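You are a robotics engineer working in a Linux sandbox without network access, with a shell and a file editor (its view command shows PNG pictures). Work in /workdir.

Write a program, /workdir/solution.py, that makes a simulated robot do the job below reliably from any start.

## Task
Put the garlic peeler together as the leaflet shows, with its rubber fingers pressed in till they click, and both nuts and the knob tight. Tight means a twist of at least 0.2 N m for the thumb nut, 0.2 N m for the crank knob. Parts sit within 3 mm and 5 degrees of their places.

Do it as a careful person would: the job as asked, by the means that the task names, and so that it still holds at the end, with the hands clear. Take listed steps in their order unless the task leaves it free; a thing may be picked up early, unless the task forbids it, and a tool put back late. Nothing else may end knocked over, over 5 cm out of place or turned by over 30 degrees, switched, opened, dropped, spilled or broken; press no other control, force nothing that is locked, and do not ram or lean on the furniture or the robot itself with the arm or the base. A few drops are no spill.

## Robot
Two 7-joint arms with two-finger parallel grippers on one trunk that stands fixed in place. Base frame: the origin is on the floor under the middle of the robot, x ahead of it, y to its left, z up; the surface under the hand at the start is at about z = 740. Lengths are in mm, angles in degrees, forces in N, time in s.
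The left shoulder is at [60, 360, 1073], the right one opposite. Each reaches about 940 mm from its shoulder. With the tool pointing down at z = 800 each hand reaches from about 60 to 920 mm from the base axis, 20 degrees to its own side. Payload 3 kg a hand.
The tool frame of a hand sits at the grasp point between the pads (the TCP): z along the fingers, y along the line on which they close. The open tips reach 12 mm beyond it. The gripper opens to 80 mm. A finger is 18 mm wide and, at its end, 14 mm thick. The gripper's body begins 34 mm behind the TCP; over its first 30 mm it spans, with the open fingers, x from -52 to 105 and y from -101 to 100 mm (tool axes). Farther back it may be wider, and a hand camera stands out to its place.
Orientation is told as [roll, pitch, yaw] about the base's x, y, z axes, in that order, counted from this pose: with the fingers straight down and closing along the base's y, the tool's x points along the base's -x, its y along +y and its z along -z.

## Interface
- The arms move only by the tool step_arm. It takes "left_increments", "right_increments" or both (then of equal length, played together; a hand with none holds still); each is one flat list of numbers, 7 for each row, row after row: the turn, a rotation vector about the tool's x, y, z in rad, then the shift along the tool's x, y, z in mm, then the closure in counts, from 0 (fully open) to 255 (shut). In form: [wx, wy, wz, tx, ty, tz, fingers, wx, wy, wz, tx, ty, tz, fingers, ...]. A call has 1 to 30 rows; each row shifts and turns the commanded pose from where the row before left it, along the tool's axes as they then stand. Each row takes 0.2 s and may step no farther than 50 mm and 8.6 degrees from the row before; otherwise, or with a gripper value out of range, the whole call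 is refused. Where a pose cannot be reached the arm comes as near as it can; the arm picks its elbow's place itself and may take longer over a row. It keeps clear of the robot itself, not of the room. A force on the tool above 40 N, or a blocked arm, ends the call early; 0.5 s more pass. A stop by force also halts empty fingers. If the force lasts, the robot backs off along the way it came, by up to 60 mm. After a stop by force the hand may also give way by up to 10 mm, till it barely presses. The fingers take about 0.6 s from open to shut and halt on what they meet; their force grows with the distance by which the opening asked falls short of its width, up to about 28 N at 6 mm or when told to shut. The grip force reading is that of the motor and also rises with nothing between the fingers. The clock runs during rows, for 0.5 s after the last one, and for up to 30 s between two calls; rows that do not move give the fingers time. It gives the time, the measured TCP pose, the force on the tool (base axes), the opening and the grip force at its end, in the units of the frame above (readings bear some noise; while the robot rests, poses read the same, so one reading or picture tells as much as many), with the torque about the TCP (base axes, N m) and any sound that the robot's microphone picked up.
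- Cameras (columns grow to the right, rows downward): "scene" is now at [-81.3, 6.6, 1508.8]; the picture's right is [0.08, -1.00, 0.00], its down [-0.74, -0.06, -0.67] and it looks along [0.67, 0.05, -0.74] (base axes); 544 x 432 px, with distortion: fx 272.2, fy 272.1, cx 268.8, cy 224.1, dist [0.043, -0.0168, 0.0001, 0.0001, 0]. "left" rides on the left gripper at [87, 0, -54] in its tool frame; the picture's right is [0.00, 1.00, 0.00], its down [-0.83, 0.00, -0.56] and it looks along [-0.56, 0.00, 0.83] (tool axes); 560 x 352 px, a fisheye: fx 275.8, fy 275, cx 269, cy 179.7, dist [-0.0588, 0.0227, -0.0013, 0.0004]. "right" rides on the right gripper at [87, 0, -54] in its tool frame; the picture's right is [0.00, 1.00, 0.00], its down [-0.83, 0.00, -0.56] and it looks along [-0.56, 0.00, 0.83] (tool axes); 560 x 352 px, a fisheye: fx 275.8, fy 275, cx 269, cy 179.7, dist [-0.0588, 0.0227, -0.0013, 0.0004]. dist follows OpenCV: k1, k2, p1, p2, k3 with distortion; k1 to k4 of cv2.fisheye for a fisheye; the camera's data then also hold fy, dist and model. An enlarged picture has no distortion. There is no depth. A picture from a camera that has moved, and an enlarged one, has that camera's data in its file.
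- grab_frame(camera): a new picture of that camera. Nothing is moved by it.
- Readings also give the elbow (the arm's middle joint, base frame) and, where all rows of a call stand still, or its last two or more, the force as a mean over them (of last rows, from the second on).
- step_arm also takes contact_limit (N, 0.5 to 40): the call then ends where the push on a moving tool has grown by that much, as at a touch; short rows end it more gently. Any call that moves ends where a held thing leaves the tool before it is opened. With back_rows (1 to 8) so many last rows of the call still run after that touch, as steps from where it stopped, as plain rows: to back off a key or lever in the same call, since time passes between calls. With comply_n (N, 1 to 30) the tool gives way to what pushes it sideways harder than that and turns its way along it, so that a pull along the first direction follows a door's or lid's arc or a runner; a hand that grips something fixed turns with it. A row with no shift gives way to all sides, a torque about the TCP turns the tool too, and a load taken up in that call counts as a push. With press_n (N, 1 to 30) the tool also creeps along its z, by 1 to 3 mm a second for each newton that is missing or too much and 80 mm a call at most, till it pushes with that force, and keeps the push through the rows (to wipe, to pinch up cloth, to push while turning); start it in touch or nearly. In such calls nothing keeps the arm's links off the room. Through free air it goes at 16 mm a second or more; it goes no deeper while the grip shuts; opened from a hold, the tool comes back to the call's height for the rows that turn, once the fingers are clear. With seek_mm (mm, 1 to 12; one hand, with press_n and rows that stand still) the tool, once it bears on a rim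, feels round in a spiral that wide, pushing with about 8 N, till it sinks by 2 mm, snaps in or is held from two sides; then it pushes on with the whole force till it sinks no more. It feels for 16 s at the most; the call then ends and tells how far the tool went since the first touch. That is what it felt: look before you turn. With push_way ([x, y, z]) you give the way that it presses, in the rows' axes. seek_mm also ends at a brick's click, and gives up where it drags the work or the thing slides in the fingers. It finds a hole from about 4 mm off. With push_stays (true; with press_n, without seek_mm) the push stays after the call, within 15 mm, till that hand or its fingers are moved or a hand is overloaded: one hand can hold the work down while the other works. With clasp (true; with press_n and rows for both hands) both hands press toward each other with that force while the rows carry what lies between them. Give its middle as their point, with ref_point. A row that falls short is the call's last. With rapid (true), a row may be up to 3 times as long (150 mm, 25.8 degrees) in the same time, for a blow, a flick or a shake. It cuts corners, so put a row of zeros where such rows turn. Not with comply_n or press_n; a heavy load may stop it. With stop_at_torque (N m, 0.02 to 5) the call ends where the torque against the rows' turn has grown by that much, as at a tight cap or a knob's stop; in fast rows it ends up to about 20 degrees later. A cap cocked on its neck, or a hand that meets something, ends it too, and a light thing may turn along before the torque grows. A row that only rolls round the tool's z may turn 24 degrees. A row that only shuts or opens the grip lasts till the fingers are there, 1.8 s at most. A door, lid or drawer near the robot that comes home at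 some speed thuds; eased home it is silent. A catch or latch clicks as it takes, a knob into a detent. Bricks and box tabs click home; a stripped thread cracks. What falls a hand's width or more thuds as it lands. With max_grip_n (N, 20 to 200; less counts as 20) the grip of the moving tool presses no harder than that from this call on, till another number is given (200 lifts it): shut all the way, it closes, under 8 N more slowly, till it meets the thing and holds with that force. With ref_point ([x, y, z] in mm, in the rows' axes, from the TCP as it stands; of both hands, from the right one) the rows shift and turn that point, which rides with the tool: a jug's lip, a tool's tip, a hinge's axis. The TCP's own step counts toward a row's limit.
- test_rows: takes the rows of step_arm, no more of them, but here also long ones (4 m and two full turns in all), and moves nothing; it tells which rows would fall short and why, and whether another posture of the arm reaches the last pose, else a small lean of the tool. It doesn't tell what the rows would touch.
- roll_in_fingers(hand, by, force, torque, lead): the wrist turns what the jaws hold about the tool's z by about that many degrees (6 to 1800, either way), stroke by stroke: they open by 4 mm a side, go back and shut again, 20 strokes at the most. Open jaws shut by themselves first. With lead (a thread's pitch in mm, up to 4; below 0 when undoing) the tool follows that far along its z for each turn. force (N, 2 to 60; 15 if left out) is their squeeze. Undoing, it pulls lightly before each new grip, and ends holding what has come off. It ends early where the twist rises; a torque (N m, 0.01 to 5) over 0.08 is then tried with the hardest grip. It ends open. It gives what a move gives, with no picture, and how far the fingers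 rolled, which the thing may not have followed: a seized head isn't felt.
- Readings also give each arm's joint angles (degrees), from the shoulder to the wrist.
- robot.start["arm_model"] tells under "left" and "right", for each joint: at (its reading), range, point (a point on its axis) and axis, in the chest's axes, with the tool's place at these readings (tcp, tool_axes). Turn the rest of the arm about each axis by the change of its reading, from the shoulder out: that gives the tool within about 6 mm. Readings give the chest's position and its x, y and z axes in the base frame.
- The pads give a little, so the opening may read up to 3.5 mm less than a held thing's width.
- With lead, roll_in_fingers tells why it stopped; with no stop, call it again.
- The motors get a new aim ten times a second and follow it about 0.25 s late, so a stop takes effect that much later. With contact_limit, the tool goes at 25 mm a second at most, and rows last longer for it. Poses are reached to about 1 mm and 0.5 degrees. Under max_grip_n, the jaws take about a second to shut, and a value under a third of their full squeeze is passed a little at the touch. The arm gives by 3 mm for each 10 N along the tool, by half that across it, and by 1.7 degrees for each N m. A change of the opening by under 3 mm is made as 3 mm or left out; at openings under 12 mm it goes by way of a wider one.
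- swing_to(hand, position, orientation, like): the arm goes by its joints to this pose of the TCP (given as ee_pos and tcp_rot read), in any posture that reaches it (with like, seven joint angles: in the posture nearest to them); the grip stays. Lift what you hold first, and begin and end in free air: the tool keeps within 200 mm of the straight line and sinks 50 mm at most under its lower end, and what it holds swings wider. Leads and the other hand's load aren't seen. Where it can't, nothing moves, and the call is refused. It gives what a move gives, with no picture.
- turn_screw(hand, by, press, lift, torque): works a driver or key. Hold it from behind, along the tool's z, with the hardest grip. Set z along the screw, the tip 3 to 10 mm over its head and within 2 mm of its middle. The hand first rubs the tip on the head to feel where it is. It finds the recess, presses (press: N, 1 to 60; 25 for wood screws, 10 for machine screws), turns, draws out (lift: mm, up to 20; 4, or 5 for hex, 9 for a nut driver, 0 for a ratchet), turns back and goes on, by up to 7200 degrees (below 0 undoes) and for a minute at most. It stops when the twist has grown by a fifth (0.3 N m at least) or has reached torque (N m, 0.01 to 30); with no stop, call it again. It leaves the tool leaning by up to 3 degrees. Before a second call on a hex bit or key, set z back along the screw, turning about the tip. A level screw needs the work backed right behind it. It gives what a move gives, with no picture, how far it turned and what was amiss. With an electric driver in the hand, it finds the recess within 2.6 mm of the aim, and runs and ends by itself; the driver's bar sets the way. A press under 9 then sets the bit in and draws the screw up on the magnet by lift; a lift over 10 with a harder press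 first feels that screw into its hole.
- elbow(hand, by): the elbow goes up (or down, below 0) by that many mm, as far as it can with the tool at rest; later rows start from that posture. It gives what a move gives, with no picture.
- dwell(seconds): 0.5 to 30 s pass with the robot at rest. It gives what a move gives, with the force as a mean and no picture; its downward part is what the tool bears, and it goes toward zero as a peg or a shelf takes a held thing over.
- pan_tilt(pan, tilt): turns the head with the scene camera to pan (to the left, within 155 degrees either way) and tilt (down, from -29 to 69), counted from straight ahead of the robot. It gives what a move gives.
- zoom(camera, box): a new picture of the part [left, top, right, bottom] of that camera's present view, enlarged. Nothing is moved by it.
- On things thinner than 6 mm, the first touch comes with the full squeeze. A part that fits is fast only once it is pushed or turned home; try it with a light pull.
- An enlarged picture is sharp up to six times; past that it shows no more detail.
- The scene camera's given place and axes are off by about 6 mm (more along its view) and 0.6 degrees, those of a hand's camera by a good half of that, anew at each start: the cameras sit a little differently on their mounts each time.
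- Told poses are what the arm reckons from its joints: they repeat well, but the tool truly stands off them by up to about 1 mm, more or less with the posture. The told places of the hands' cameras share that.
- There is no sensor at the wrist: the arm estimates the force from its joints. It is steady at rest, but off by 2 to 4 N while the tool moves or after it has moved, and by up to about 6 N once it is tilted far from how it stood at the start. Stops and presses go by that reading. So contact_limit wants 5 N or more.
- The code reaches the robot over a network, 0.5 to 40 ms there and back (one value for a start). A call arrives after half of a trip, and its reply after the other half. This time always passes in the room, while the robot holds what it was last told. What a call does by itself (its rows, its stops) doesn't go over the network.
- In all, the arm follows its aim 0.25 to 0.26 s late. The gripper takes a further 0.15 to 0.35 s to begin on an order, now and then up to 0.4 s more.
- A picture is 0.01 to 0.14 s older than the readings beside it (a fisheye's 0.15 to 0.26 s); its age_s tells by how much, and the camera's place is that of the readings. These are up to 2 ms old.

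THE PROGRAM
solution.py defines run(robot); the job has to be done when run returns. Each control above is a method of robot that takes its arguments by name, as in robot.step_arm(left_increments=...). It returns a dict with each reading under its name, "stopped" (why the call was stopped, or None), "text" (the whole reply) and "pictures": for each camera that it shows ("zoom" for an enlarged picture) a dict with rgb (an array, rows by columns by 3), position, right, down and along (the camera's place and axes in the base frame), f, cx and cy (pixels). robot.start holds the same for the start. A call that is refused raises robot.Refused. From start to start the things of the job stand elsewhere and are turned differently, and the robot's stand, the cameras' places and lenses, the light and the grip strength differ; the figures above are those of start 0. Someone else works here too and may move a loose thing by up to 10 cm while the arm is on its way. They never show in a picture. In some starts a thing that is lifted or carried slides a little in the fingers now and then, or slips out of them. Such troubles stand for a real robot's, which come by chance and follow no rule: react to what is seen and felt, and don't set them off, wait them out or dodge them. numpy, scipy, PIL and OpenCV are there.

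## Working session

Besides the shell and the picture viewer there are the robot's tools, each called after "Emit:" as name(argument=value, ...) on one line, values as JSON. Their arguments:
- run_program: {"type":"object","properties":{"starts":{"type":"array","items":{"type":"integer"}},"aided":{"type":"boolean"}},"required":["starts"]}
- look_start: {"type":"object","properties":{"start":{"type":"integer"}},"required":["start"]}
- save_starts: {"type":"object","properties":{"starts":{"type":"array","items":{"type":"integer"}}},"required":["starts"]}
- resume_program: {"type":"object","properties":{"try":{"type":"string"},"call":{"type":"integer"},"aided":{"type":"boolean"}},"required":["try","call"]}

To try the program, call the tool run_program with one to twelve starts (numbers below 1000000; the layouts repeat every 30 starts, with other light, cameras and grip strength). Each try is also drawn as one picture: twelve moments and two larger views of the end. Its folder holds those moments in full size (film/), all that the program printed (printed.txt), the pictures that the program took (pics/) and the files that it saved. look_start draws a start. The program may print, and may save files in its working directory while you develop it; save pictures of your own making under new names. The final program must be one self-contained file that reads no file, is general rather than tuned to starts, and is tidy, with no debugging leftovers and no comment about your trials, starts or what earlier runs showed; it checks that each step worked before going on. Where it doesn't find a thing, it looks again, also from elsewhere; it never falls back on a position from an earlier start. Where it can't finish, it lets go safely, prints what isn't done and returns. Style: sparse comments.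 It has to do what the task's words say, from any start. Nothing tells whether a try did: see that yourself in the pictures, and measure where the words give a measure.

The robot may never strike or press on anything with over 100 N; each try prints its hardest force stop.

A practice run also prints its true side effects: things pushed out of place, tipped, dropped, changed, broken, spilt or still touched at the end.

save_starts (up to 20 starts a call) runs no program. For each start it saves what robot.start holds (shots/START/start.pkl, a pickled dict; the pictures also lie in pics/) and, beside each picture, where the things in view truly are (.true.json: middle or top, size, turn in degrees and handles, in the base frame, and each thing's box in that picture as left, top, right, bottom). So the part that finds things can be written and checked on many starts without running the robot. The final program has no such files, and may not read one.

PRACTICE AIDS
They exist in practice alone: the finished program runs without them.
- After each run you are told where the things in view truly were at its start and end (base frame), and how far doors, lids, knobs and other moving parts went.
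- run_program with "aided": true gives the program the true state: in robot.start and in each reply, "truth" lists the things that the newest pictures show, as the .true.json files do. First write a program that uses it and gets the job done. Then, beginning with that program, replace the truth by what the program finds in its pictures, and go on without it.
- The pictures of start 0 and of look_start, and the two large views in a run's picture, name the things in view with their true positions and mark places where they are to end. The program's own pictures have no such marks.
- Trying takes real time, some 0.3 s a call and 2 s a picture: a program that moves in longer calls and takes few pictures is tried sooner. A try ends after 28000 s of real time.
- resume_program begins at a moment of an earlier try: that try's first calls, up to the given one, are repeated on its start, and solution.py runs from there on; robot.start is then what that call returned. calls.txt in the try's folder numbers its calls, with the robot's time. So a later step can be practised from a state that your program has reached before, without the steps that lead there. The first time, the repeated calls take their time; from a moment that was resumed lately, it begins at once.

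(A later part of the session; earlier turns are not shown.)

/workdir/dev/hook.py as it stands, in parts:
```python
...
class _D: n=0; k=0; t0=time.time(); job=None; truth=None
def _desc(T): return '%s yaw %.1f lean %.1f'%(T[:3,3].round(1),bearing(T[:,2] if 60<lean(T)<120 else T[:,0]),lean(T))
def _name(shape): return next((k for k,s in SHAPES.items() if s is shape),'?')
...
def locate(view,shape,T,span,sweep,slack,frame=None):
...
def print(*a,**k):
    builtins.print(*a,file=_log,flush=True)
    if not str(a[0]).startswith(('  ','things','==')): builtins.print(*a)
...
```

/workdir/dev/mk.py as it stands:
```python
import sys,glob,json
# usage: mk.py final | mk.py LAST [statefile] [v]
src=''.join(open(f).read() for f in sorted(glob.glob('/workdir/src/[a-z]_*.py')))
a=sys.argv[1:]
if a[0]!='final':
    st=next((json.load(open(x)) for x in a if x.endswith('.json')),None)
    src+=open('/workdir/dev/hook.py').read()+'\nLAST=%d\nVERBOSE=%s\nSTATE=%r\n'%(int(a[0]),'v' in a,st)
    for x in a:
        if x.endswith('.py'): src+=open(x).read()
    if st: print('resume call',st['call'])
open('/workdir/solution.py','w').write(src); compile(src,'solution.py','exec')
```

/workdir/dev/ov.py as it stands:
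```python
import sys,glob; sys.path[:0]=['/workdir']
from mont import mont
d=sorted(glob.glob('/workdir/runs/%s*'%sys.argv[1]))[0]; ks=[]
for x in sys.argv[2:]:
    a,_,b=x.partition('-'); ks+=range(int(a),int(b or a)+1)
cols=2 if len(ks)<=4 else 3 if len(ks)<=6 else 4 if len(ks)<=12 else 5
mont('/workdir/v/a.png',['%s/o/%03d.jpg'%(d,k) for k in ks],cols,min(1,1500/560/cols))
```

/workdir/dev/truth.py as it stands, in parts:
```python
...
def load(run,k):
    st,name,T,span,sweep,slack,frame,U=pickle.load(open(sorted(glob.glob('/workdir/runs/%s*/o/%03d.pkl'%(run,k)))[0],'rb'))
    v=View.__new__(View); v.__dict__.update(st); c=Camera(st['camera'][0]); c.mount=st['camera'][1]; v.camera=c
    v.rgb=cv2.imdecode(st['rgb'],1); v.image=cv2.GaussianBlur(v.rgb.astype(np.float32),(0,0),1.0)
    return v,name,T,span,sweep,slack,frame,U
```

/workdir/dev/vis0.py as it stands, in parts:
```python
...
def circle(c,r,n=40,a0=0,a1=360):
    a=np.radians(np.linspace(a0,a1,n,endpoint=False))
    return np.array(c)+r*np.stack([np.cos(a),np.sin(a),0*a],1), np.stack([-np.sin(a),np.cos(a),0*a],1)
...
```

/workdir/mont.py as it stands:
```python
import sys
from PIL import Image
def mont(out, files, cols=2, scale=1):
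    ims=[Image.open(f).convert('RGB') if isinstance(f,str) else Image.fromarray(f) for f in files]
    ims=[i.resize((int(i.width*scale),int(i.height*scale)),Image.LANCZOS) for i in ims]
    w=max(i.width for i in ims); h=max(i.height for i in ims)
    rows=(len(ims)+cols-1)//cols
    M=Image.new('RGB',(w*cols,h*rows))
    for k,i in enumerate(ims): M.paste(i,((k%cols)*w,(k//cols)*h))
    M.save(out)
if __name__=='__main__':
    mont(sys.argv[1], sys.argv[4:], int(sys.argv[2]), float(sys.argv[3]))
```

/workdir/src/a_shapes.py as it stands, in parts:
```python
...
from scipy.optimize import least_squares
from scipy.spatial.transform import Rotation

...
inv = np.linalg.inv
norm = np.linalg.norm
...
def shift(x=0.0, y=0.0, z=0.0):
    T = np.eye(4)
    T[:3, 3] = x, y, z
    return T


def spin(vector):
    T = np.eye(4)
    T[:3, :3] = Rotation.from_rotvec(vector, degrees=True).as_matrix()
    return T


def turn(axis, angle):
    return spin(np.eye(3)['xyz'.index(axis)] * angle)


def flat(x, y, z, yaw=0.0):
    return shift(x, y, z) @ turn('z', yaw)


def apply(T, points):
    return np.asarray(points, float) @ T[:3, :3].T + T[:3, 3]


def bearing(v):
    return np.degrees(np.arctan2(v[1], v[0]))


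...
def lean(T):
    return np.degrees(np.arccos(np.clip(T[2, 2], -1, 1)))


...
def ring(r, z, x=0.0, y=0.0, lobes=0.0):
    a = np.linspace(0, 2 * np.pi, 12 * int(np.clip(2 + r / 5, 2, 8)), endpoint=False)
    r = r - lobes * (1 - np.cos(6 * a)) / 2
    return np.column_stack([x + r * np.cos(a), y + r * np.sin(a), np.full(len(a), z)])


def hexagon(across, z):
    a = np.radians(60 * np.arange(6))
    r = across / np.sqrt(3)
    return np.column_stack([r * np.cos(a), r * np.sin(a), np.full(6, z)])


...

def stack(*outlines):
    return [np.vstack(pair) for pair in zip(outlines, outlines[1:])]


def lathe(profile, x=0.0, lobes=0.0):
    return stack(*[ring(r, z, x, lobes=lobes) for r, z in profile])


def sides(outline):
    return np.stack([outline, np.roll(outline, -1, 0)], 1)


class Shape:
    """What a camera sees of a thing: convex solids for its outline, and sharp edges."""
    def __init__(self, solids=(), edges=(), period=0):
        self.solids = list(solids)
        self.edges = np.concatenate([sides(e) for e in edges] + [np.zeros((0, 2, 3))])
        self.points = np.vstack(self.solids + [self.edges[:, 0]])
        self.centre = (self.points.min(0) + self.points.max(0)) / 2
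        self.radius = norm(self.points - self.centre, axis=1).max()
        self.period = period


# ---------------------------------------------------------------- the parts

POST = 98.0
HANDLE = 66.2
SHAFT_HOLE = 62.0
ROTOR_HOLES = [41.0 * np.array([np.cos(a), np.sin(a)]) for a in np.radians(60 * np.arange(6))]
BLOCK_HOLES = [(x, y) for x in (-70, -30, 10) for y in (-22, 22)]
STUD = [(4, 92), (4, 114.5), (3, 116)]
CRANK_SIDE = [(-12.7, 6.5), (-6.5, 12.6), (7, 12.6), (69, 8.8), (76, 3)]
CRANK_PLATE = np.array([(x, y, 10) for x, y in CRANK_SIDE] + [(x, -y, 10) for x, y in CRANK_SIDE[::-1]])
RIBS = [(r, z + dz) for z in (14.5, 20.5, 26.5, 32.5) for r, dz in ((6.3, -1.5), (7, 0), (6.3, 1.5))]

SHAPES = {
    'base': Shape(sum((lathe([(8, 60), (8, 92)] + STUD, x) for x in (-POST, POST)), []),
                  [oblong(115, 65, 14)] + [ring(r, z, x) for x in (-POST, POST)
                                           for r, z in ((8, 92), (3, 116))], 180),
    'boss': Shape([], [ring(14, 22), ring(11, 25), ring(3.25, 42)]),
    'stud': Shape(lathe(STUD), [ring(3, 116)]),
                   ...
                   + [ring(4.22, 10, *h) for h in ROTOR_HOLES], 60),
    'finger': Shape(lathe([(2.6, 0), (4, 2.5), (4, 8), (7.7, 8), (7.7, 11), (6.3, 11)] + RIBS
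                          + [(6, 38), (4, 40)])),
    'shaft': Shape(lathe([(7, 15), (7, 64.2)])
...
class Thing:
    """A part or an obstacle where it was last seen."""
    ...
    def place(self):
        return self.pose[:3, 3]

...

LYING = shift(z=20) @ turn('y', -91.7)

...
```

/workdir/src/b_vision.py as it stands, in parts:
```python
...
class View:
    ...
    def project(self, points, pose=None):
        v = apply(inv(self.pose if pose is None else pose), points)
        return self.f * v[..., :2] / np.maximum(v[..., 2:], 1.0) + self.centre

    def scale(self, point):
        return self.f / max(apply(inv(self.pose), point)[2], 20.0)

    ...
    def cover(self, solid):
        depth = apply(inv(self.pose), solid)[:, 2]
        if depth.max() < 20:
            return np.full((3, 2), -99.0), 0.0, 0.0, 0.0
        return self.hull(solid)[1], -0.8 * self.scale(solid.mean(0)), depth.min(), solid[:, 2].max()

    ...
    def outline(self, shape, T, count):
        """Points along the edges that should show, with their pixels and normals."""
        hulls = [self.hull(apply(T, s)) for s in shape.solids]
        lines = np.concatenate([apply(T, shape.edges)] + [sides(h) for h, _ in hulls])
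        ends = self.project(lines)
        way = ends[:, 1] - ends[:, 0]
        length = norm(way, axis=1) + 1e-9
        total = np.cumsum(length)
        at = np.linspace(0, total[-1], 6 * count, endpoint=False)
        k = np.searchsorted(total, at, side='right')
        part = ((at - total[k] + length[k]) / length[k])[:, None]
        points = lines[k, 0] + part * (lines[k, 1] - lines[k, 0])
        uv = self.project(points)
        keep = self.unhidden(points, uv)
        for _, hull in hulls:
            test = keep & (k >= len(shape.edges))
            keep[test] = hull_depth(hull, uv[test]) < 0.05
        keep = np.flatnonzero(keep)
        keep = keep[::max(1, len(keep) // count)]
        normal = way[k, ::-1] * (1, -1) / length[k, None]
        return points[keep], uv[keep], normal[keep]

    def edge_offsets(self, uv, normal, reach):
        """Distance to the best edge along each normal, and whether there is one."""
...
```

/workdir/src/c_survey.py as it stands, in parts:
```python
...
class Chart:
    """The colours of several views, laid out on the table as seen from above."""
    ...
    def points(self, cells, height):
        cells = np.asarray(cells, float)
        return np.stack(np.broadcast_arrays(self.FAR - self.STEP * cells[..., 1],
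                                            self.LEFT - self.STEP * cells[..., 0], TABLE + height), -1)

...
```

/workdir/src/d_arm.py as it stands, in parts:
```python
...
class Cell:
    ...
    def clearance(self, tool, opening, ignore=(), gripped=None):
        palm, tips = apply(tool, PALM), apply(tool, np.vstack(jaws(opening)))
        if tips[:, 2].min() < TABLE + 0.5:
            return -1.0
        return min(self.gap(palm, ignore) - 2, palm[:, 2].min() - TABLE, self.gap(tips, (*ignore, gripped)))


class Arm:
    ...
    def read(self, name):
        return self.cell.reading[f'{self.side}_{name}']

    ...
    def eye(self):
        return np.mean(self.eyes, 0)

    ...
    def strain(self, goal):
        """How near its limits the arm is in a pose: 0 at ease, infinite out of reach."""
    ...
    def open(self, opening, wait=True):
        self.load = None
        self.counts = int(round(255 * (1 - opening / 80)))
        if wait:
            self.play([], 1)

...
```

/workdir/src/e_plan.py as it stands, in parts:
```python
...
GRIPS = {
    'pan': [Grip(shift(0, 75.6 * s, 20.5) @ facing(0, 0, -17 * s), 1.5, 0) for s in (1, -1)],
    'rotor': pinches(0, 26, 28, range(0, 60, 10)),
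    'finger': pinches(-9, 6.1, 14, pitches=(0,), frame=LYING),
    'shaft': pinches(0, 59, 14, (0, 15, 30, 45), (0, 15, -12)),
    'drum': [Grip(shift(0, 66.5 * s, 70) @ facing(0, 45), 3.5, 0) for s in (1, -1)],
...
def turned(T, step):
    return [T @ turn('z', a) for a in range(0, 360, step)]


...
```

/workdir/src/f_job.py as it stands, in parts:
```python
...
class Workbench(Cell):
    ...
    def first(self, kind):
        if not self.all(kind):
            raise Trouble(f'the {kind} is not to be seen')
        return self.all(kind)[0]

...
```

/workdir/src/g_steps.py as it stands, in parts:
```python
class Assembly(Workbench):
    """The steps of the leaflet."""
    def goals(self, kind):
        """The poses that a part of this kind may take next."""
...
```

View /workdir/v/a.png

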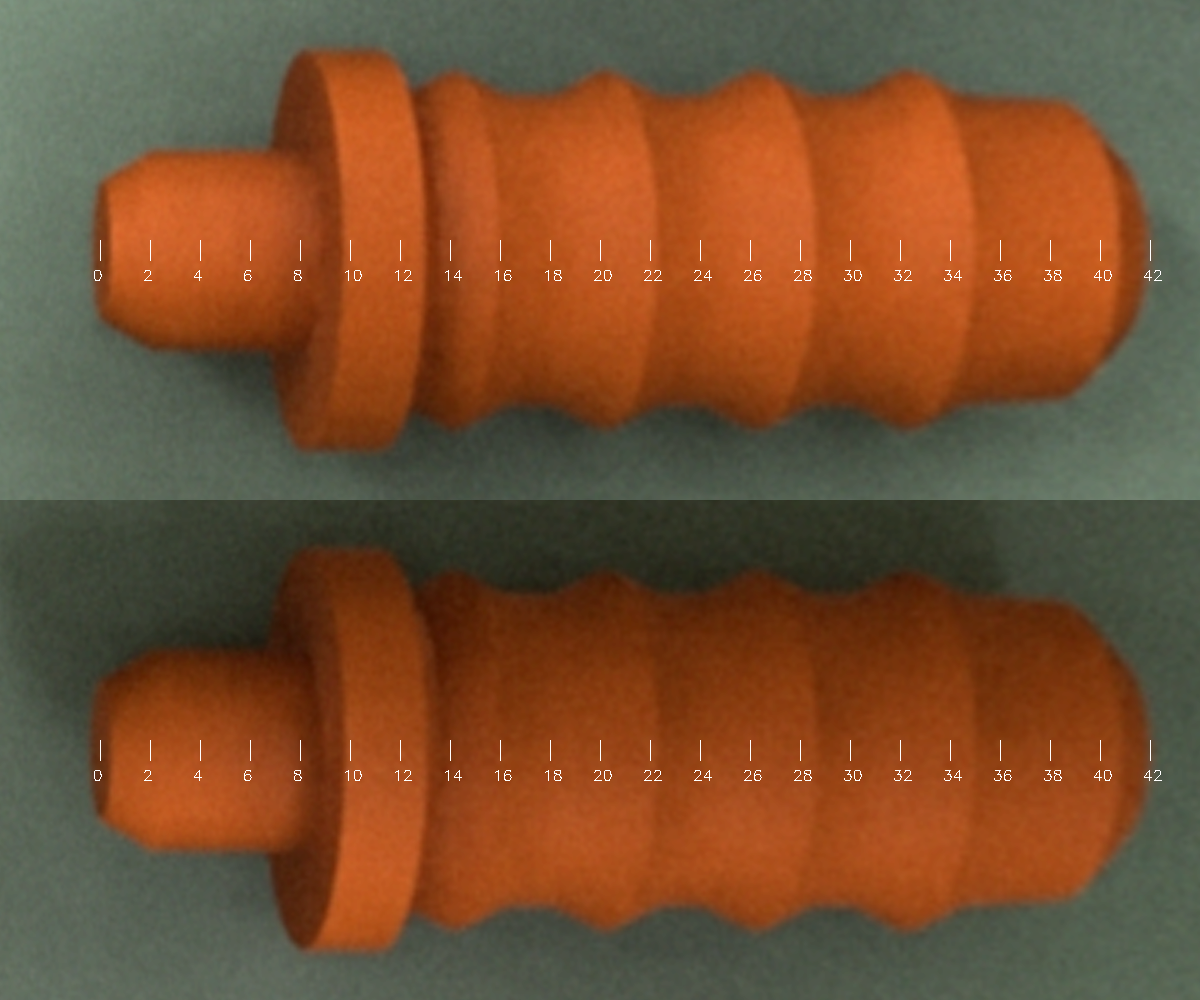

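```bash
cd /workdir; python - <<'E'
p='src/a_shapes.py'; s=open(p).read()
s=s.replace("RIBS = [(r, z + dz) for z in (14.5, 20.5, 26.5, 32.5) for r, dz in ((6.3, -1.5), (7, 0), (6.3, 1.5))]","RIBS = [(r, z + dz) for z in (14, 20, 26, 32) for r, dz in ((6.1, -2), (7.05, 0), (6.1, 2))]")
s=s.replace("""lathe([(2.6, 0), (4, 2.5), (4, 8), (7.7, 8), (7.7, 11), (6.3, 11)] + RIBS
                          + [(6, 38), (4, 40)])),""","""lathe([(2.8, 0), (4, 2), (4, 8), (7.9, 8), (7.9, 11), (6.1, 11)] + RIBS
                          + [(5.8, 38), (3.8, 40)])),""")
s=s.replace("turn('y', -91.7)","turn('y', -92.2)")
open(p,'w').write(s)
p='dev/mk.py'; s=open(p).read()
s=s.replace("    src+=open('/workdir/dev/hook.py')","    for x in a:\n        if x.startswith('from='): st['step']=int(x[5:])\n    src+=open('/workdir/dev/hook.py')")
open(p,'w').write(s)
E
cat > /tmp/sh.py <<'E'
exec(open('/workdir/dev/truth.py').read())
for k in map(int,sys.argv[2:]):
    v,name,T,span,sweep,slack,frame,U=load(sys.argv[1],k)
    t=time.time();V,s=locate(v,SHAPES[name],T,span,sweep,slack,frame); print(k,name,round(s,2),V[:3,3],U[:3,3],round(time.time()-t,2))
E
python /tmp/sh.py 010 1 2 3 4 6 7 8 10 11 12 13 14; python dev/mk.py 12 runs/010_start0/state04.json v from=8
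```

```text
1 finger 1.0 [455.1 -36.4 748.3] [455.1 -36.4 747.7] 0.26
2 finger 0.42 [482.8 -65.4 748.3] [484.1 -64.3 747.3] 0.27
3 finger 0.98 [454.6 -36.1 748.8] [454.4 -35.9 748.7] 0.14
4 finger 0.98 [456.5 -36.3 793.2] [456.3 -36.  793.3] 0.09
6 finger 0.95 [468.8  -3.5 817.6] [468.9  -3.3 817.5] 0.08
7 finger 0.97 [469.   -3.4 817.3] [469.1  -3.1 817.1] 0.08
8 finger 0.67 [469.6  -4.  816.9] [469.6  -3.6 816.7] 0.09
10 finger 0.64 [748.6  79.7 779.2] [748.4  80.1 779.3] 0.09
11 finger 1.0 [748.2  80.6 768.1] [748.1  80.8 768.2] 0.13
12 finger 0.98 [433.7  55.3 748.7] [433.7  55.3 748.1] 0.26
13 finger 0.27 [425.6  94.8 746.8] [428.9  95.2 747.9] 0.26
14 finger 0.95 [433.5  54.3 748.7] [433.5  54.1 748.6] 0.13
resume call 195
```

Emit:
resume_program(try="010_start0", call=195)

```text
start 0: the program ran to its end; ended at 369 s after 31 calls; force stops 0; side effects: none; picture: runs/011_start0/film.png
truly, at the start (base frame, mm): peeler base middle [712.0, 97.0, 798.0], turned -83.0 degrees; skin pan middle [811.0, 340.0, 751.0], turned -99.0 degrees; peeler rotor middle [472.0, 275.0, 757.0], turned -104.0 degrees; drive shaft middle [490.0, -247.0, 790.0], turned -90.0 degrees; peeling drum middle [667.0, -199.0, 776.0], turned -91.0 degrees; bearing bar middle [579.0, 18.0, 757.0], turned -83.0 degrees; brass bush middle [433.0, 160.0, 749.0], turned 70.0 degrees; peeler crank middle [467.0, 447.0, 764.0], turned -112.0 degrees; rubber finger middle [439.0, -323.0, 747.0], turned 146.0 degrees; rubber finger middle [436.0, -175.0, 747.0], turned -114.0 degrees; rubber finger middle [417.0, -119.0, 747.0], turned -59.0 degrees; rubber finger middle [430.0, 75.0, 747.0], turned 100.0 degrees; rubber finger middle [468.0, -51.0, 747.0],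 turned -46.0 degrees; rubber finger middle [559.0, -151.0, 747.0], turned -143.0 degrees; thumb nut middle [413.0, -39.0, 748.0], turned 113.0 degrees; thumb nut middle [709.0, -78.0, 748.0], turned 127.0 degrees
truly, at the end (base frame, mm): peeler base middle [712.0, 97.0, 798.0], turned -83.0 degrees; skin pan middle [712.0, 97.0, 766.0], turned -87.0 degrees; peeler rotor middle [712.0, 97.0, 782.0], turned -84.0 degrees; drive shaft middle [712.0, 97.0, 830.0], turned -24.0 degrees; peeling drum middle [667.0, -199.0, 776.0], turned -91.0 degrees; bearing bar middle [579.0, 18.0, 757.0], turned -83.0 degrees; rubber finger middle [439.0, -323.0, 747.0], turned 146.0 degrees; rubber finger middle [436.0, -175.0, 747.0], turned -114.0 degrees; rubber finger middle [417.0, -119.0, 747.0], turned -59.0 degrees; rubber finger middle [745.0, 121.0, 787.0], turned -105.0 degrees; rubber finger middle [749.0, 80.0, 788.0], turned -60.0 degrees; rubber finger middle [559.0, -151.0, 747.0], turned -143.0 degrees; thumb nut middle [413.0, -39.0, 748.0], turned 113.0 degrees; thumb nut middle [709.0, -78.0, 748.0], turned 127.0 degrees; crank knob middle [485.0, 50.0, 750.0], turned -156.0 degrees; bar rest middle [579.0, 18.0, 746.0], turned -83.0 degrees
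shaft left 14.138635655011171 [-2.9, -1.1, 1.0]
Traceback (most recent call last):
  File "solution.py", line 1402, in run
    job.fit(STEPS[i])
    ~~~~~~~^^^^^^^^^^
  File "solution.py", line 1284, in fit
    arm, goal = self.fetch(kind)
                ~~~~~~~~~~^^^^^^
  File "solution.py", line 1238, in fetch
    self.set_aside(thing, lambda: self.planner(thing))
    ~~~~~~~~~~~~~~^^^^^^^^^^^^^^^^^^^^^^^^^^^^^^^^^^^^
  File "solution.py", line 1181, in set_aside
    raise Trouble(f'the {thing.kind} is out of reach')
<run_path>.Trouble: the drum is out of reach
```

```bash
cd /workdir; cut -c1-190 runs/011_start0/log.txt | head -64; python dev/ov.py 011 1-6
```

```text
== step 8 shaft call 195 t 321 real 176
  #196 t330  l  p[471.3 -280.1 867.5] e[-0.1 -0.5 -2.5] F[-3 1 1] w26.2 [91 72 -63 65 61 75 -85] 
  [1] l spot shaft share 0.48 d[-1.   1.  -0.3] r[ 0.   0.  10.2] -> [ 489.5 -245.7  745.7] yaw -79.7 lean 0.0
  #198 t334  l  p[489.8 -245.7 860.0] e[0.3 0.0 0.3] F[-4 -1 1] w26.2  
  [2] l spot shaft share 0.69 d[-0.2 -0.5 -1. ] r[ 0.   0.  -1.7] -> [ 489.3 -246.2  744.8] yaw -141.4 lean 0.0
      both 0.59 d[-0.   0.1  0.1] -> [ 489.3 -246.2  744.8] yaw -141.2 lean 0.0
  #200 t336  l  p[489.0 -246.0 848.7] e[-0.3 0.2 -0.1] F[-5 0 2] w26.2  
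  #201 t337  l  p[489.0 -246.0 848.7] e[-0.5 0.3 -0.3] F[-5 0 2] w26.2  
  #202 t338  l  p[489.5 -246.8 849.0] e[-0.3 -0.3 -0.1] F[-4 0 2] w26.2  
  #203 t339  l  p[489.5 -245.9 849.0] e[-0.1 0.0 0.1] F[-4 -1 2] w26.2  
  #204 t340  l  p[489.5 -245.8 848.9] e[0.1 0.4 0.1] F[-4 -1 2] w26.2  
  #205 t343  l {'contact_limit': 9} p[489.8 -246.3 804.2] e[0.4 -0.1 0.5] F[-2 -1 0] w26.2  
  #206 t344  l  p[489.9 -246.4 804.3] e[0.5 -0.2 0.6] F[-1 -1 1] w13.6  
  #207 t345  l  p[489.9 -246.4 804.3] e[0.5 -0.2 0.6] F[-2 -1 0] w13.6  
  #208 t347  l  p[489.0 -246.6 829.1] e[-0.4 -0.4 0.4] F[0 0 -2] w13.6  
  #209 t348  l  p[489.2 -246.4 848.9] e[-0.2 -0.2 0.2] F[-1 -1 -2] w13.6  
  [3] l check_hold shaft share 0.74 d[-1.4  0.8 -0. ] r[0.5 1.5 1.3] -> [ 489.  -246.   789.4] yaw -142.5 lean 1.6
  #211 t352  l  p[715.5 88.9 893.5] e[0.7 -0.5 -0.5] F[-2 0 0] w13.6 [70 69 -72 85 68 74 -61] 
  [4] l spot rotor share 0.99 d[ 0.1 -0.5  0.1] r[-0.   0.   0.5] -> [710.8  96.3 763.5] yaw -83.4 lean 0.0
  #213 t354  l  p[709.4 97.1 873.0] e[-0.3 -0.1 0.2] F[-3 0 -1] w13.6  
  [5] l check_hold shaft share 0.74 d[0. 0. 0.] r[0.  0.  0.8] -> [710.8  96.2 813.4] yaw -84.2 lean 0.0
  #215 t356  l  p[709.5 97.1 872.6] e[-0.2 -0.1 -0.3] F[-3 0 -2] w13.6  
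  #216 t357  l  p[710.3 97.6 861.5] e[0.6 0.4 0.5] F[-3 -1 -1] w13.3  
  #217 t358  l  p[709.2 97.2 860.9] e[0.0 0.1 0.4] F[-3 -1 -1] w13.3  
  #218 t360  l  p[710.2 97.7 860.8] e[0.5 0.2 0.3] F[-2 -1 -1] w13.3  
  #219 t361  l  p[709.2 97.2 861.4] e[-0.0 -0.1 0.7] F[-2 -1 0] w13.3  
  #220 t362  l  p[710.3 97.4 860.8] e[0.6 -0.3 0.5] F[-2 0 0] w13.3  
  #221 t364  l {'contact_limit': 9} p[709.8 97.3 857.0] e[0.1 -0.4 16.1] F[-3 -1 1] w13.3  stopped in row 7 (left hand): the force on the tool changed by as much as was asked; the commanded 
shaft left 14.138635655011171 [-2.9, -1.1, 1.0]
  #222 t365  l  p[709.8 97.2 856.9] e[0.0 -0.1 -0.1] F[-2 -1 1] w27.3  
  #223 t366  l  p[710.2 97.6 876.9] e[0.4 0.3 -0.1] F[-2 -1 0] w27.3  
  #224 t367  l  p[710.3 97.0 917.1] e[0.5 -0.3 0.1] F[0 1 -1] w27.3  
  #225 t369  l  p[732.3 68.1 908.1] e[-0.7 0.1 -0.5] F[-1 1 0] w27.3  
  [6] l spot shaft share 0.65 d[0.  0.1 1.4] r[-0.   0.  -2.1] -> [710.8  96.4 785. ] yaw -85.5 lean 0.0
== step 9 drum call 226 t 369 real 231
Traceback (most recent call last):
  File "solution.py", line 1402, in run
    job.fit(STEPS[i])
    ~~~~~~~^^^^^^^^^^
  File "solution.py", line 1284, in fit
    arm, goal = self.fetch(kind)
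                ~~~~~~~~~~^^^^^^
  File "solution.py", line 1238, in fetch
    self.set_aside(thing, lambda: self.planner(thing))
    ~~~~~~~~~~~~~~^^^^^^^^^^^^^^^^^^^^^^^^^^^^^^^^^^^^
  File "solution.py", line 1181, in set_aside
    raise Trouble(f'the {thing.kind} is out of reach')
<run_path>.Trouble: the drum is out of reach
```

View /workdir/v/a.png

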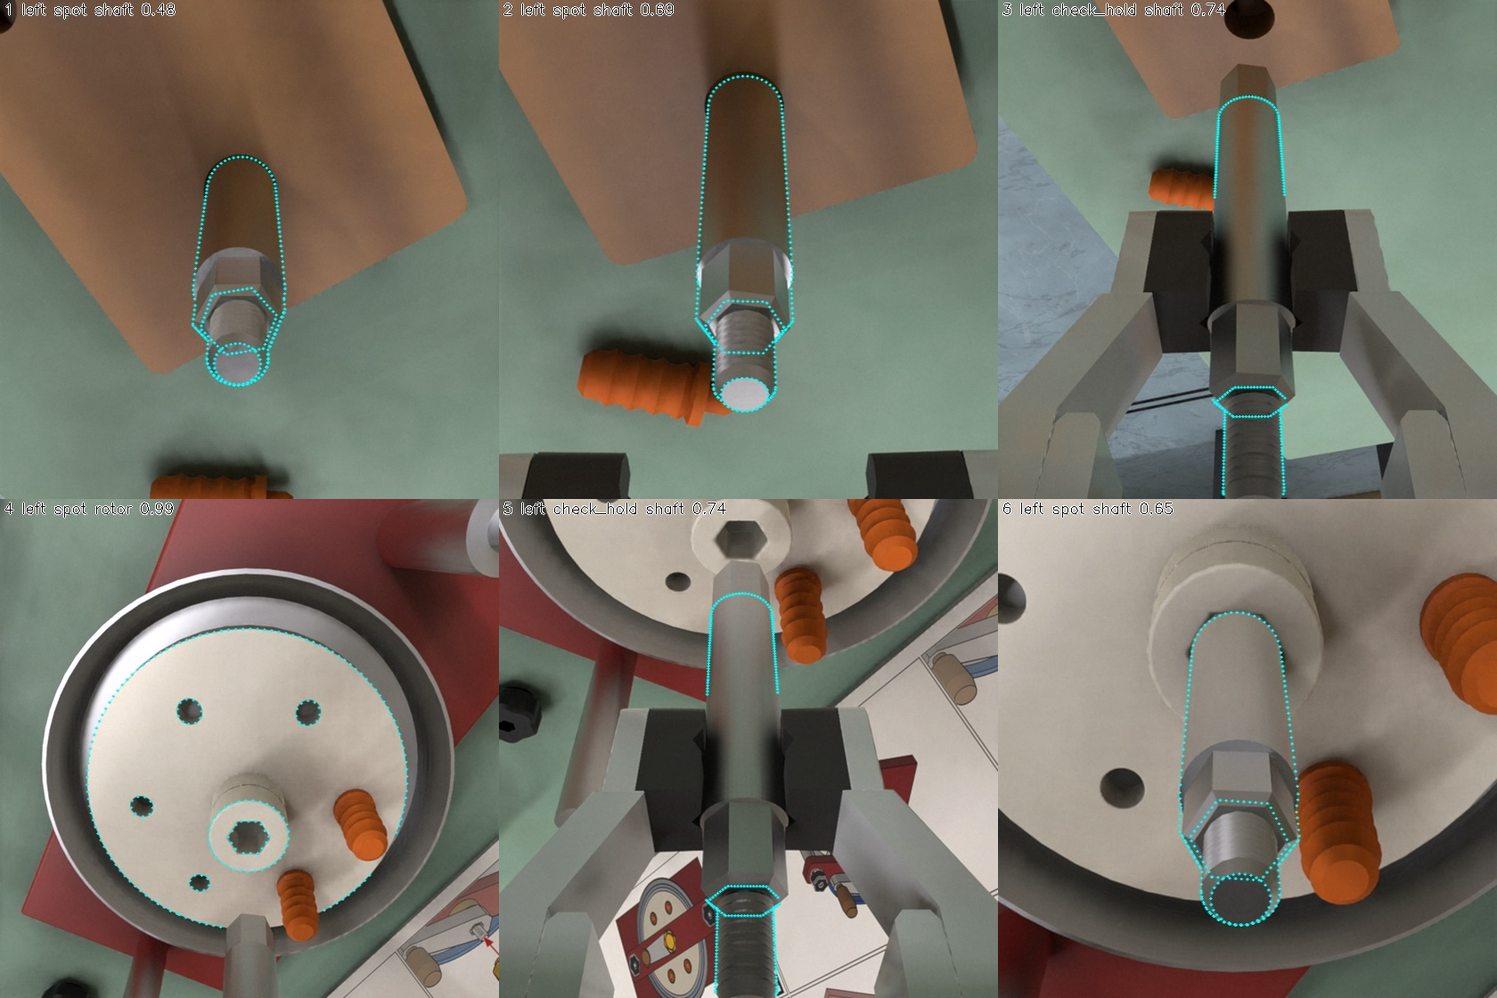

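```bash
cd /workdir; grep -c snap runs/010_start0/log.txt; cat >> dev/truth.py <<'E'
def state(path,s):
    class R: start=pickle.load(open(f'/workdir/shots/{s}/start.pkl','rb'))
    st=json.load(open(path)); job=Assembly(R())
    job.things=[Thing(k,np.array(p)) for k,p,f,r in st['things']]
    for t,(k,p,f,r) in zip(job.things,st['things']): t.fitted=f; t.riders=[job.things[i] for i in r]
    job.top=Chart.__new__(Chart); job.top.table=np.zeros(Chart.SIZE[::-1],np.uint8); cv2.fillConvexPoly(job.top.table,np.array(st['table'],np.int32),1)
    return job
E
cat > /tmp/d1.py <<'E'
exec(open('/workdir/dev/truth.py').read())
job=state('runs/011_start0/state09.json',0); d=job.first('drum')
print([(t.kind,t.place.round().tolist()) for t in job.things if t.kind in('leaflet','drum','shaft')])
for arm in job.arms:
  for g in GRIPS['drum']:
    for name,poses,kw in(('pick',turned(d.pose,30),dict(gripped=d)),('goal',job.goals('drum')[::2],dict(ignore=(d,)))):
        print(arm.side,name,' '.join('%.1f/%.0f'%(arm.strain(T@g.tool),min(job.clearance(shift(z=z)@T@g.tool,15,**kw) for z in(0,12,28,50))) for T in poses))
E
timeout 100 python /tmp/d1.py
```

```text
2
[('leaflet', [840.0, -77.0, 740.0]), ('shaft', [711.0, 96.0, 785.0]), ('drum', [667.0, -199.0, 740.0])]
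left pick inf/0 inf/0 0.2/0 inf/0 1.0/0 0.1/0 1.6/0 inf/0 inf/0 inf/0 inf/0 inf/0
left goal inf/3 inf/2 0.7/2 0.1/-1 0.0/-4 0.3/-4 inf/-2 inf/-11 inf/-22 inf/-1 0.1/-4 0.2/-4
left pick inf/0 inf/0 inf/0 inf/0 inf/0 0.2/0 0.1/0 0.0/0 inf/0 inf/0 inf/0 inf/0
left goal inf/3 inf/-4 1.0/-4 0.1/-1 0.1/2 0.0/2 0.0/2 inf/-4 inf/-4 inf/-8 inf/-21 0.6/-9
right pick inf/0 0.2/0 0.0/0 0.0/0 0.0/0 0.1/0 inf/0 inf/0 inf/0 0.2/0 0.1/0 0.9/0
right goal inf/3 0.0/2 0.1/2 0.1/-1 1.0/-4 inf/-4 inf/-2 inf/-11 inf/-22 inf/-1 inf/-4 inf/-4
right pick 0.3/0 inf/0 0.5/0 0.0/0 0.0/0 0.1/0 inf/0 inf/0 inf/0 0.2/0 0.1/0 0.1/0
right goal inf/3 inf/-4 1.1/-4 0.1/-1 0.3/2 inf/2 inf/2 0.2/-4 inf/-4 inf/-8 inf/-21 inf/-9
```

```bash
cd /workdir; cat > /tmp/sh2.py <<'E'
exec(open('/workdir/dev/truth.py').read())
ims=[]
for k,z,w in ((1,76,16),(2,74,16),(6,74,16),(3,72,16),(3,10,14),(5,10,14)):
    v,name,T,span,sweep,slack,frame,U=load('011',k)
    c=v.project(apply(U,(0,0,z))[None])[0]; h=w*v.scale(apply(U,(0,0,z)))
    M=np.array([[250/h,0,250-c[0]*250/h],[0,250/h,250-c[1]*250/h]])
    im=cv2.warpAffine(np.clip(v.rgb*1.4,0,255).astype(np.uint8),M,(500,500),flags=cv2.INTER_CUBIC)
    for P in (hexagon(11.6,64.2),hexagon(11.6,73.7),hexagon(9.5,75.2),hexagon(11.6,1.5),hexagon(11.6,15)):
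        for u in v.project(apply(U,P))@M[:,:2].T+M[:,2]: cv2.circle(im,(int(u[0]),int(u[1])),2,(0,255,255),-1)
    ims.append(im)
cv2.imwrite('/workdir/v/a.png',np.vstack([np.hstack(ims[:3]),np.hstack(ims[3:])])[...,::-1])
E
python /tmp/sh2.py
```

```text
(no output)
```

View /workdir/v/a.png

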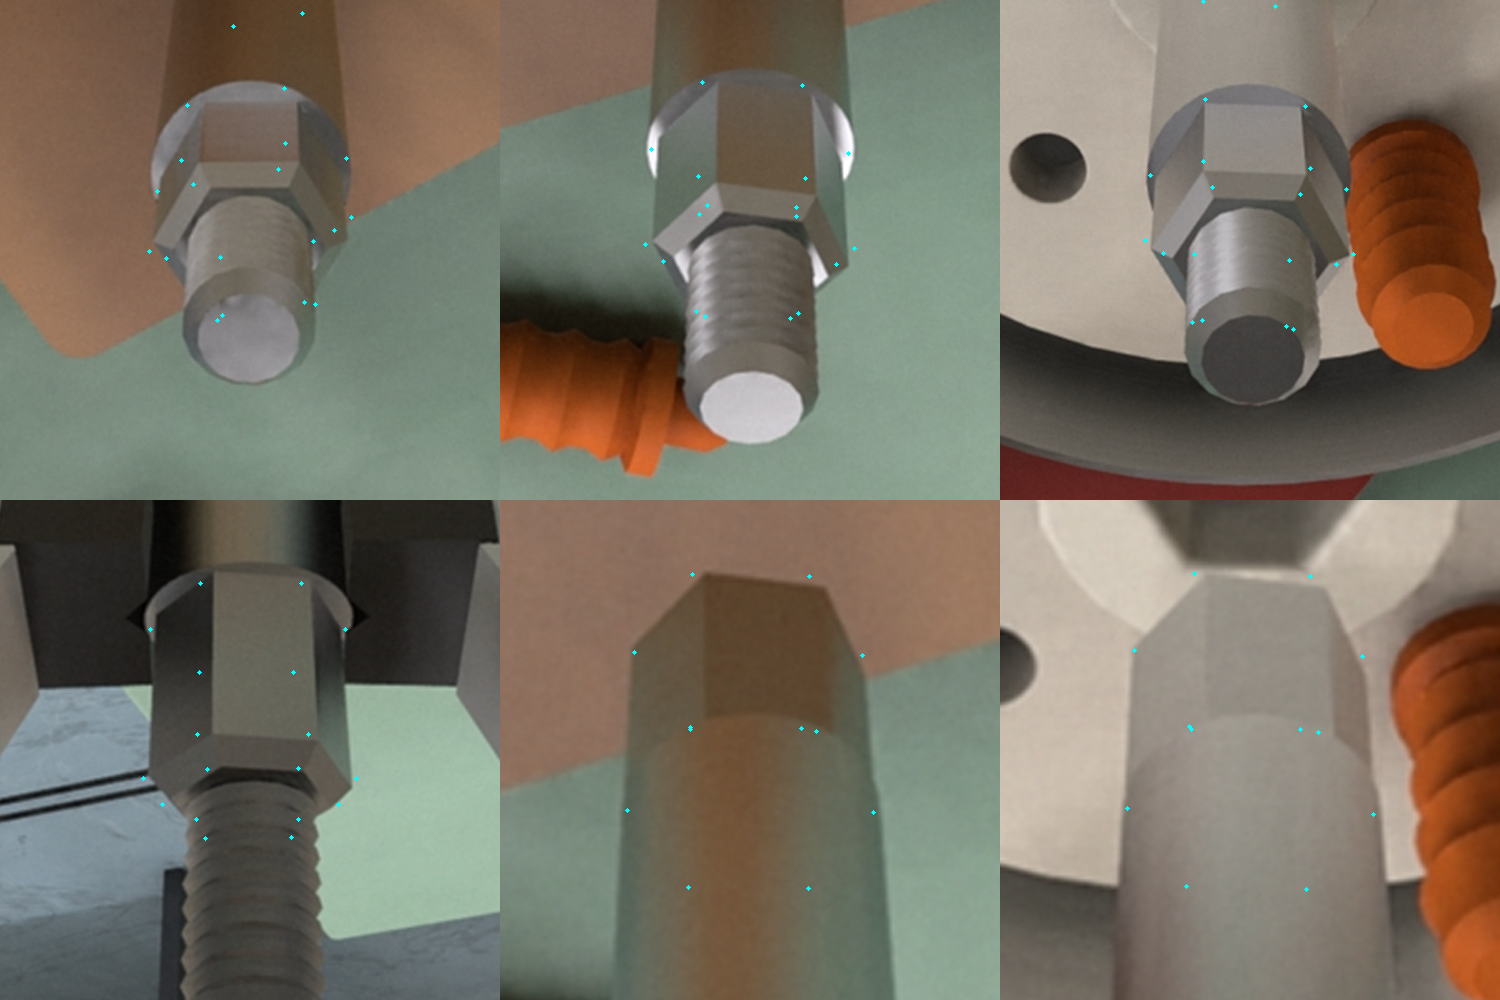

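```bash
cd /workdir; python - <<'E'
p='src/a_shapes.py'; s=open(p).read()
s=s.replace("from scipy.spatial.transform","from scipy.spatial import ConvexHull\nfrom scipy.spatial.transform")
s=s.replace("""        self.period = period
""","""        self.period = period
        self.faces = [ConvexHull(solid).equations for solid in self.solids if np.ptp(solid[:, 2]) > 0]

    def hides(self, points, eye):
        rays = (eye - points) / norm(eye - points, axis=1)[:, None]
        hidden = np.zeros(len(points), bool)
        for faces in self.faces:
            toward = rays @ faces[:, :3].T + 1e-12
            t = -(points @ faces[:, :3].T + faces[:, 3] + 0.05) / toward
            hidden |= np.where(toward < 0, t, 0).max(1).clip(0) < np.where(toward > 0, t, np.inf).min(1)
        return hidden
""")
s=s.replace("""def stack(*outlines):""","""def ridges(across, low, high):
    return list(np.stack([hexagon(across, low), hexagon(across, high)], 1))


def stack(*outlines):""")
s=s.replace("""def sides(outline):
    return np.stack([outline, np.roll(outline, -1, 0)], 1)""","""def sides(outline):
    return np.stack([outline, np.roll(outline, -1, 0)], 1)""")
open(p,'w').write(s)
p='src/b_vision.py'; s=open(p).read()
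s=s.replace("""        for _, hull in hulls:
            test""","""        test = keep & (k < len(shape.edges))
        keep[test] = ~shape.hides(apply(inv(T), points[test]), apply(inv(T), self.pose[:3, 3]))
        for _, hull in hulls:
            test""")
open(p,'w').write(s)
E
cat > dev/pf2.py <<'E'
exec(open('/workdir/dev/truth.py').read())
from scipy.spatial import cKDTree
def pfit(make,p0,groups,free,iters=6,w=(2,2,.5,.01,.01,10),pw=1.0):
    """groups: list of ([views],T); returns params"""
    p0=np.array(p0,float); x=np.r_[p0,np.zeros(6*len(groups))]; n=len(p0)
    def pose(x,i,T): return T@shift(*x[n+6*i:n+6*i+3])@spin(x[n+6*i+3:n+6*i+6])
    for it in range(iters):
        sh=make(x[:n]); Q=[]
        for i,(vs,T) in enumerate(groups):
            for v in vs:
                pts,uv,nn=v.outline(sh,pose(x,i,T),250); sc=v.scale(pts.mean(0))
                g,ok=v.edge_offsets(uv,nn,max(2.5,sc*(0.8,0.6,0.5,0.3,0.25,0.25,.25,.25)[it])); Q.append((i,v,T,(uv+g[:,None]*nn)[ok],nn[ok],sc))
        def res(x):
            sh=make(x[:n]); out=[]
            for i,v,T,q,nn,sc in Q:
                pts,uv,m=v.outline(sh,pose(x,i,T),700); a=lambda m:np.c_[m[:,0]**2-m[:,1]**2,2*m[:,0]*m[:,1]]*6
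                k=cKDTree(np.c_[uv,a(m)]).query(np.c_[q,a(nn)])[1]
                out.append(((q-uv[k])*m[k]).sum(1)*np.sign((m[k]*nn).sum(1))/sc/0.1)
            return np.concatenate(out)
        r=res(x); J=np.array([np.clip((res(x+0.05*e)-r)/0.05,-40,40) for e in np.eye(len(x))]).T
        P=np.diag(np.r_[np.where(free,1/pw**2,1e6),np.tile(1/np.square(w),len(groups))]); dx=np.zeros(len(x)); x0=np.r_[p0,np.zeros(6*len(groups))]
        for _ in range(8):
            W=J.T/(1+(r+J@dx)**2)*0.2; dx=np.linalg.solve(W@J+P,-W@r-P@(x-x0))
        x+=dx
    np.set_printoptions(precision=2); print('params',x[:n],'inl %.2f'%np.mean(abs(r)<1.5)); ims=[]
    for i,(vs,T) in enumerate(groups):
        U=pose(x,i,T); print(U[:3,3],'yaw %.1f lean %.1f'%(bearing(U[:,0]),lean(U)))
        for v in vs:
            im=np.clip(v.rgb*1.4,0,255).astype(np.uint8); uv=v.outline(make(x[:n]),U,200)[1]
            c=(uv.min(0)+uv.max(0))/2; h=np.ptp(uv,axis=0).max()/2+15; M=np.array([[250/h,0,250-c[0]*250/h],[0,250/h,250-c[1]*250/h]])
            im=cv2.warpAffine(im,M,(500,500),flags=cv2.INTER_CUBIC)
            for u in uv@M[:,:2].T+M[:,2]: cv2.circle(im,(int(u[0]*8),int(u[1]*8)),7,(0,255,255),-1,cv2.LINE_AA,3)
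            ims.append(im)
    while len(ims)%3: ims.append(ims[0]*0)
    cv2.imwrite('/workdir/v/a.png',np.vstack([np.hstack(ims[i:i+3]) for i in range(0,len(ims),3)])[...,::-1])
E
cat > /tmp/f1.py <<'E'
exec(open('/workdir/dev/pf2.py').read())
def make(p):
    a0,z0,z1,r,z2,a1,z3,a2,z4,rs,z5,rt,z6=p
    return Shape(stack(hexagon(a0,z0),hexagon(a0,z1))+lathe([(r,z1),(r,z2)])+stack(hexagon(a1,z2),hexagon(a1,z3),hexagon(a2,z4))+lathe([(rs,z4),(rs,z5),(rt,z6)]),
      [ring(r,z2),hexagon(a1,z2),hexagon(a1,z3),hexagon(a2,z4),ring(rt,z6)]+ridges(a1,z2,z3)+ridges(a0,z0,z1),60)
L=lambda k:load('011',k)
V={k:L(k)[0] for k in range(1,7)}
for v in V.values(): v.screens=[]
for k in(1,2): V[k].screens=[V[k].cover(apply(flat(490,-185,740,-90),s)) for s in Thing('block',np.eye(4)).solids]
V[6].screens=[V[6].cover(apply(flat(710.8,96.3,764.5,-83),s)) for s in Thing('rotor',np.eye(4)).solids]
G=[([V[1],V[2]],flat(489.3,-246.2,745.2,-90)),([V[3]],L(3)[-1]@turn('z',-7.5)),([V[5]],L(5)[-1]@turn('z',-8)),([V[6]],flat(710.8,96.4,785,-84))]
p=[12,1.5,14.5,7,63.8,11,73.5,9,75,3.9,86,3,87.5]; free=np.ones(13,bool); free[-1]=0
pfit(make,p,G,free,w=(2,2,1,.5,.5,10))
E
time python /tmp/f1.py
```

```text
params [11.91  2.07 13.9   7.   64.05 11.04 74.28  8.58 75.52  3.95 86.24  2.97 87.5 ] inl 0.93
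[ 489.19 -245.99  744.87] yaw -89.8 lean 0.2
[ 489.07 -245.79  789.72] yaw -150.2 lean 0.5
[710.39  96.77 813.72] yaw -91.0 lean 0.4
[710.56  96.39 785.34] yaw -83.4 lean 0.2
real	0m10.831s
user	0m21.162s
sys	0m0.060s
```

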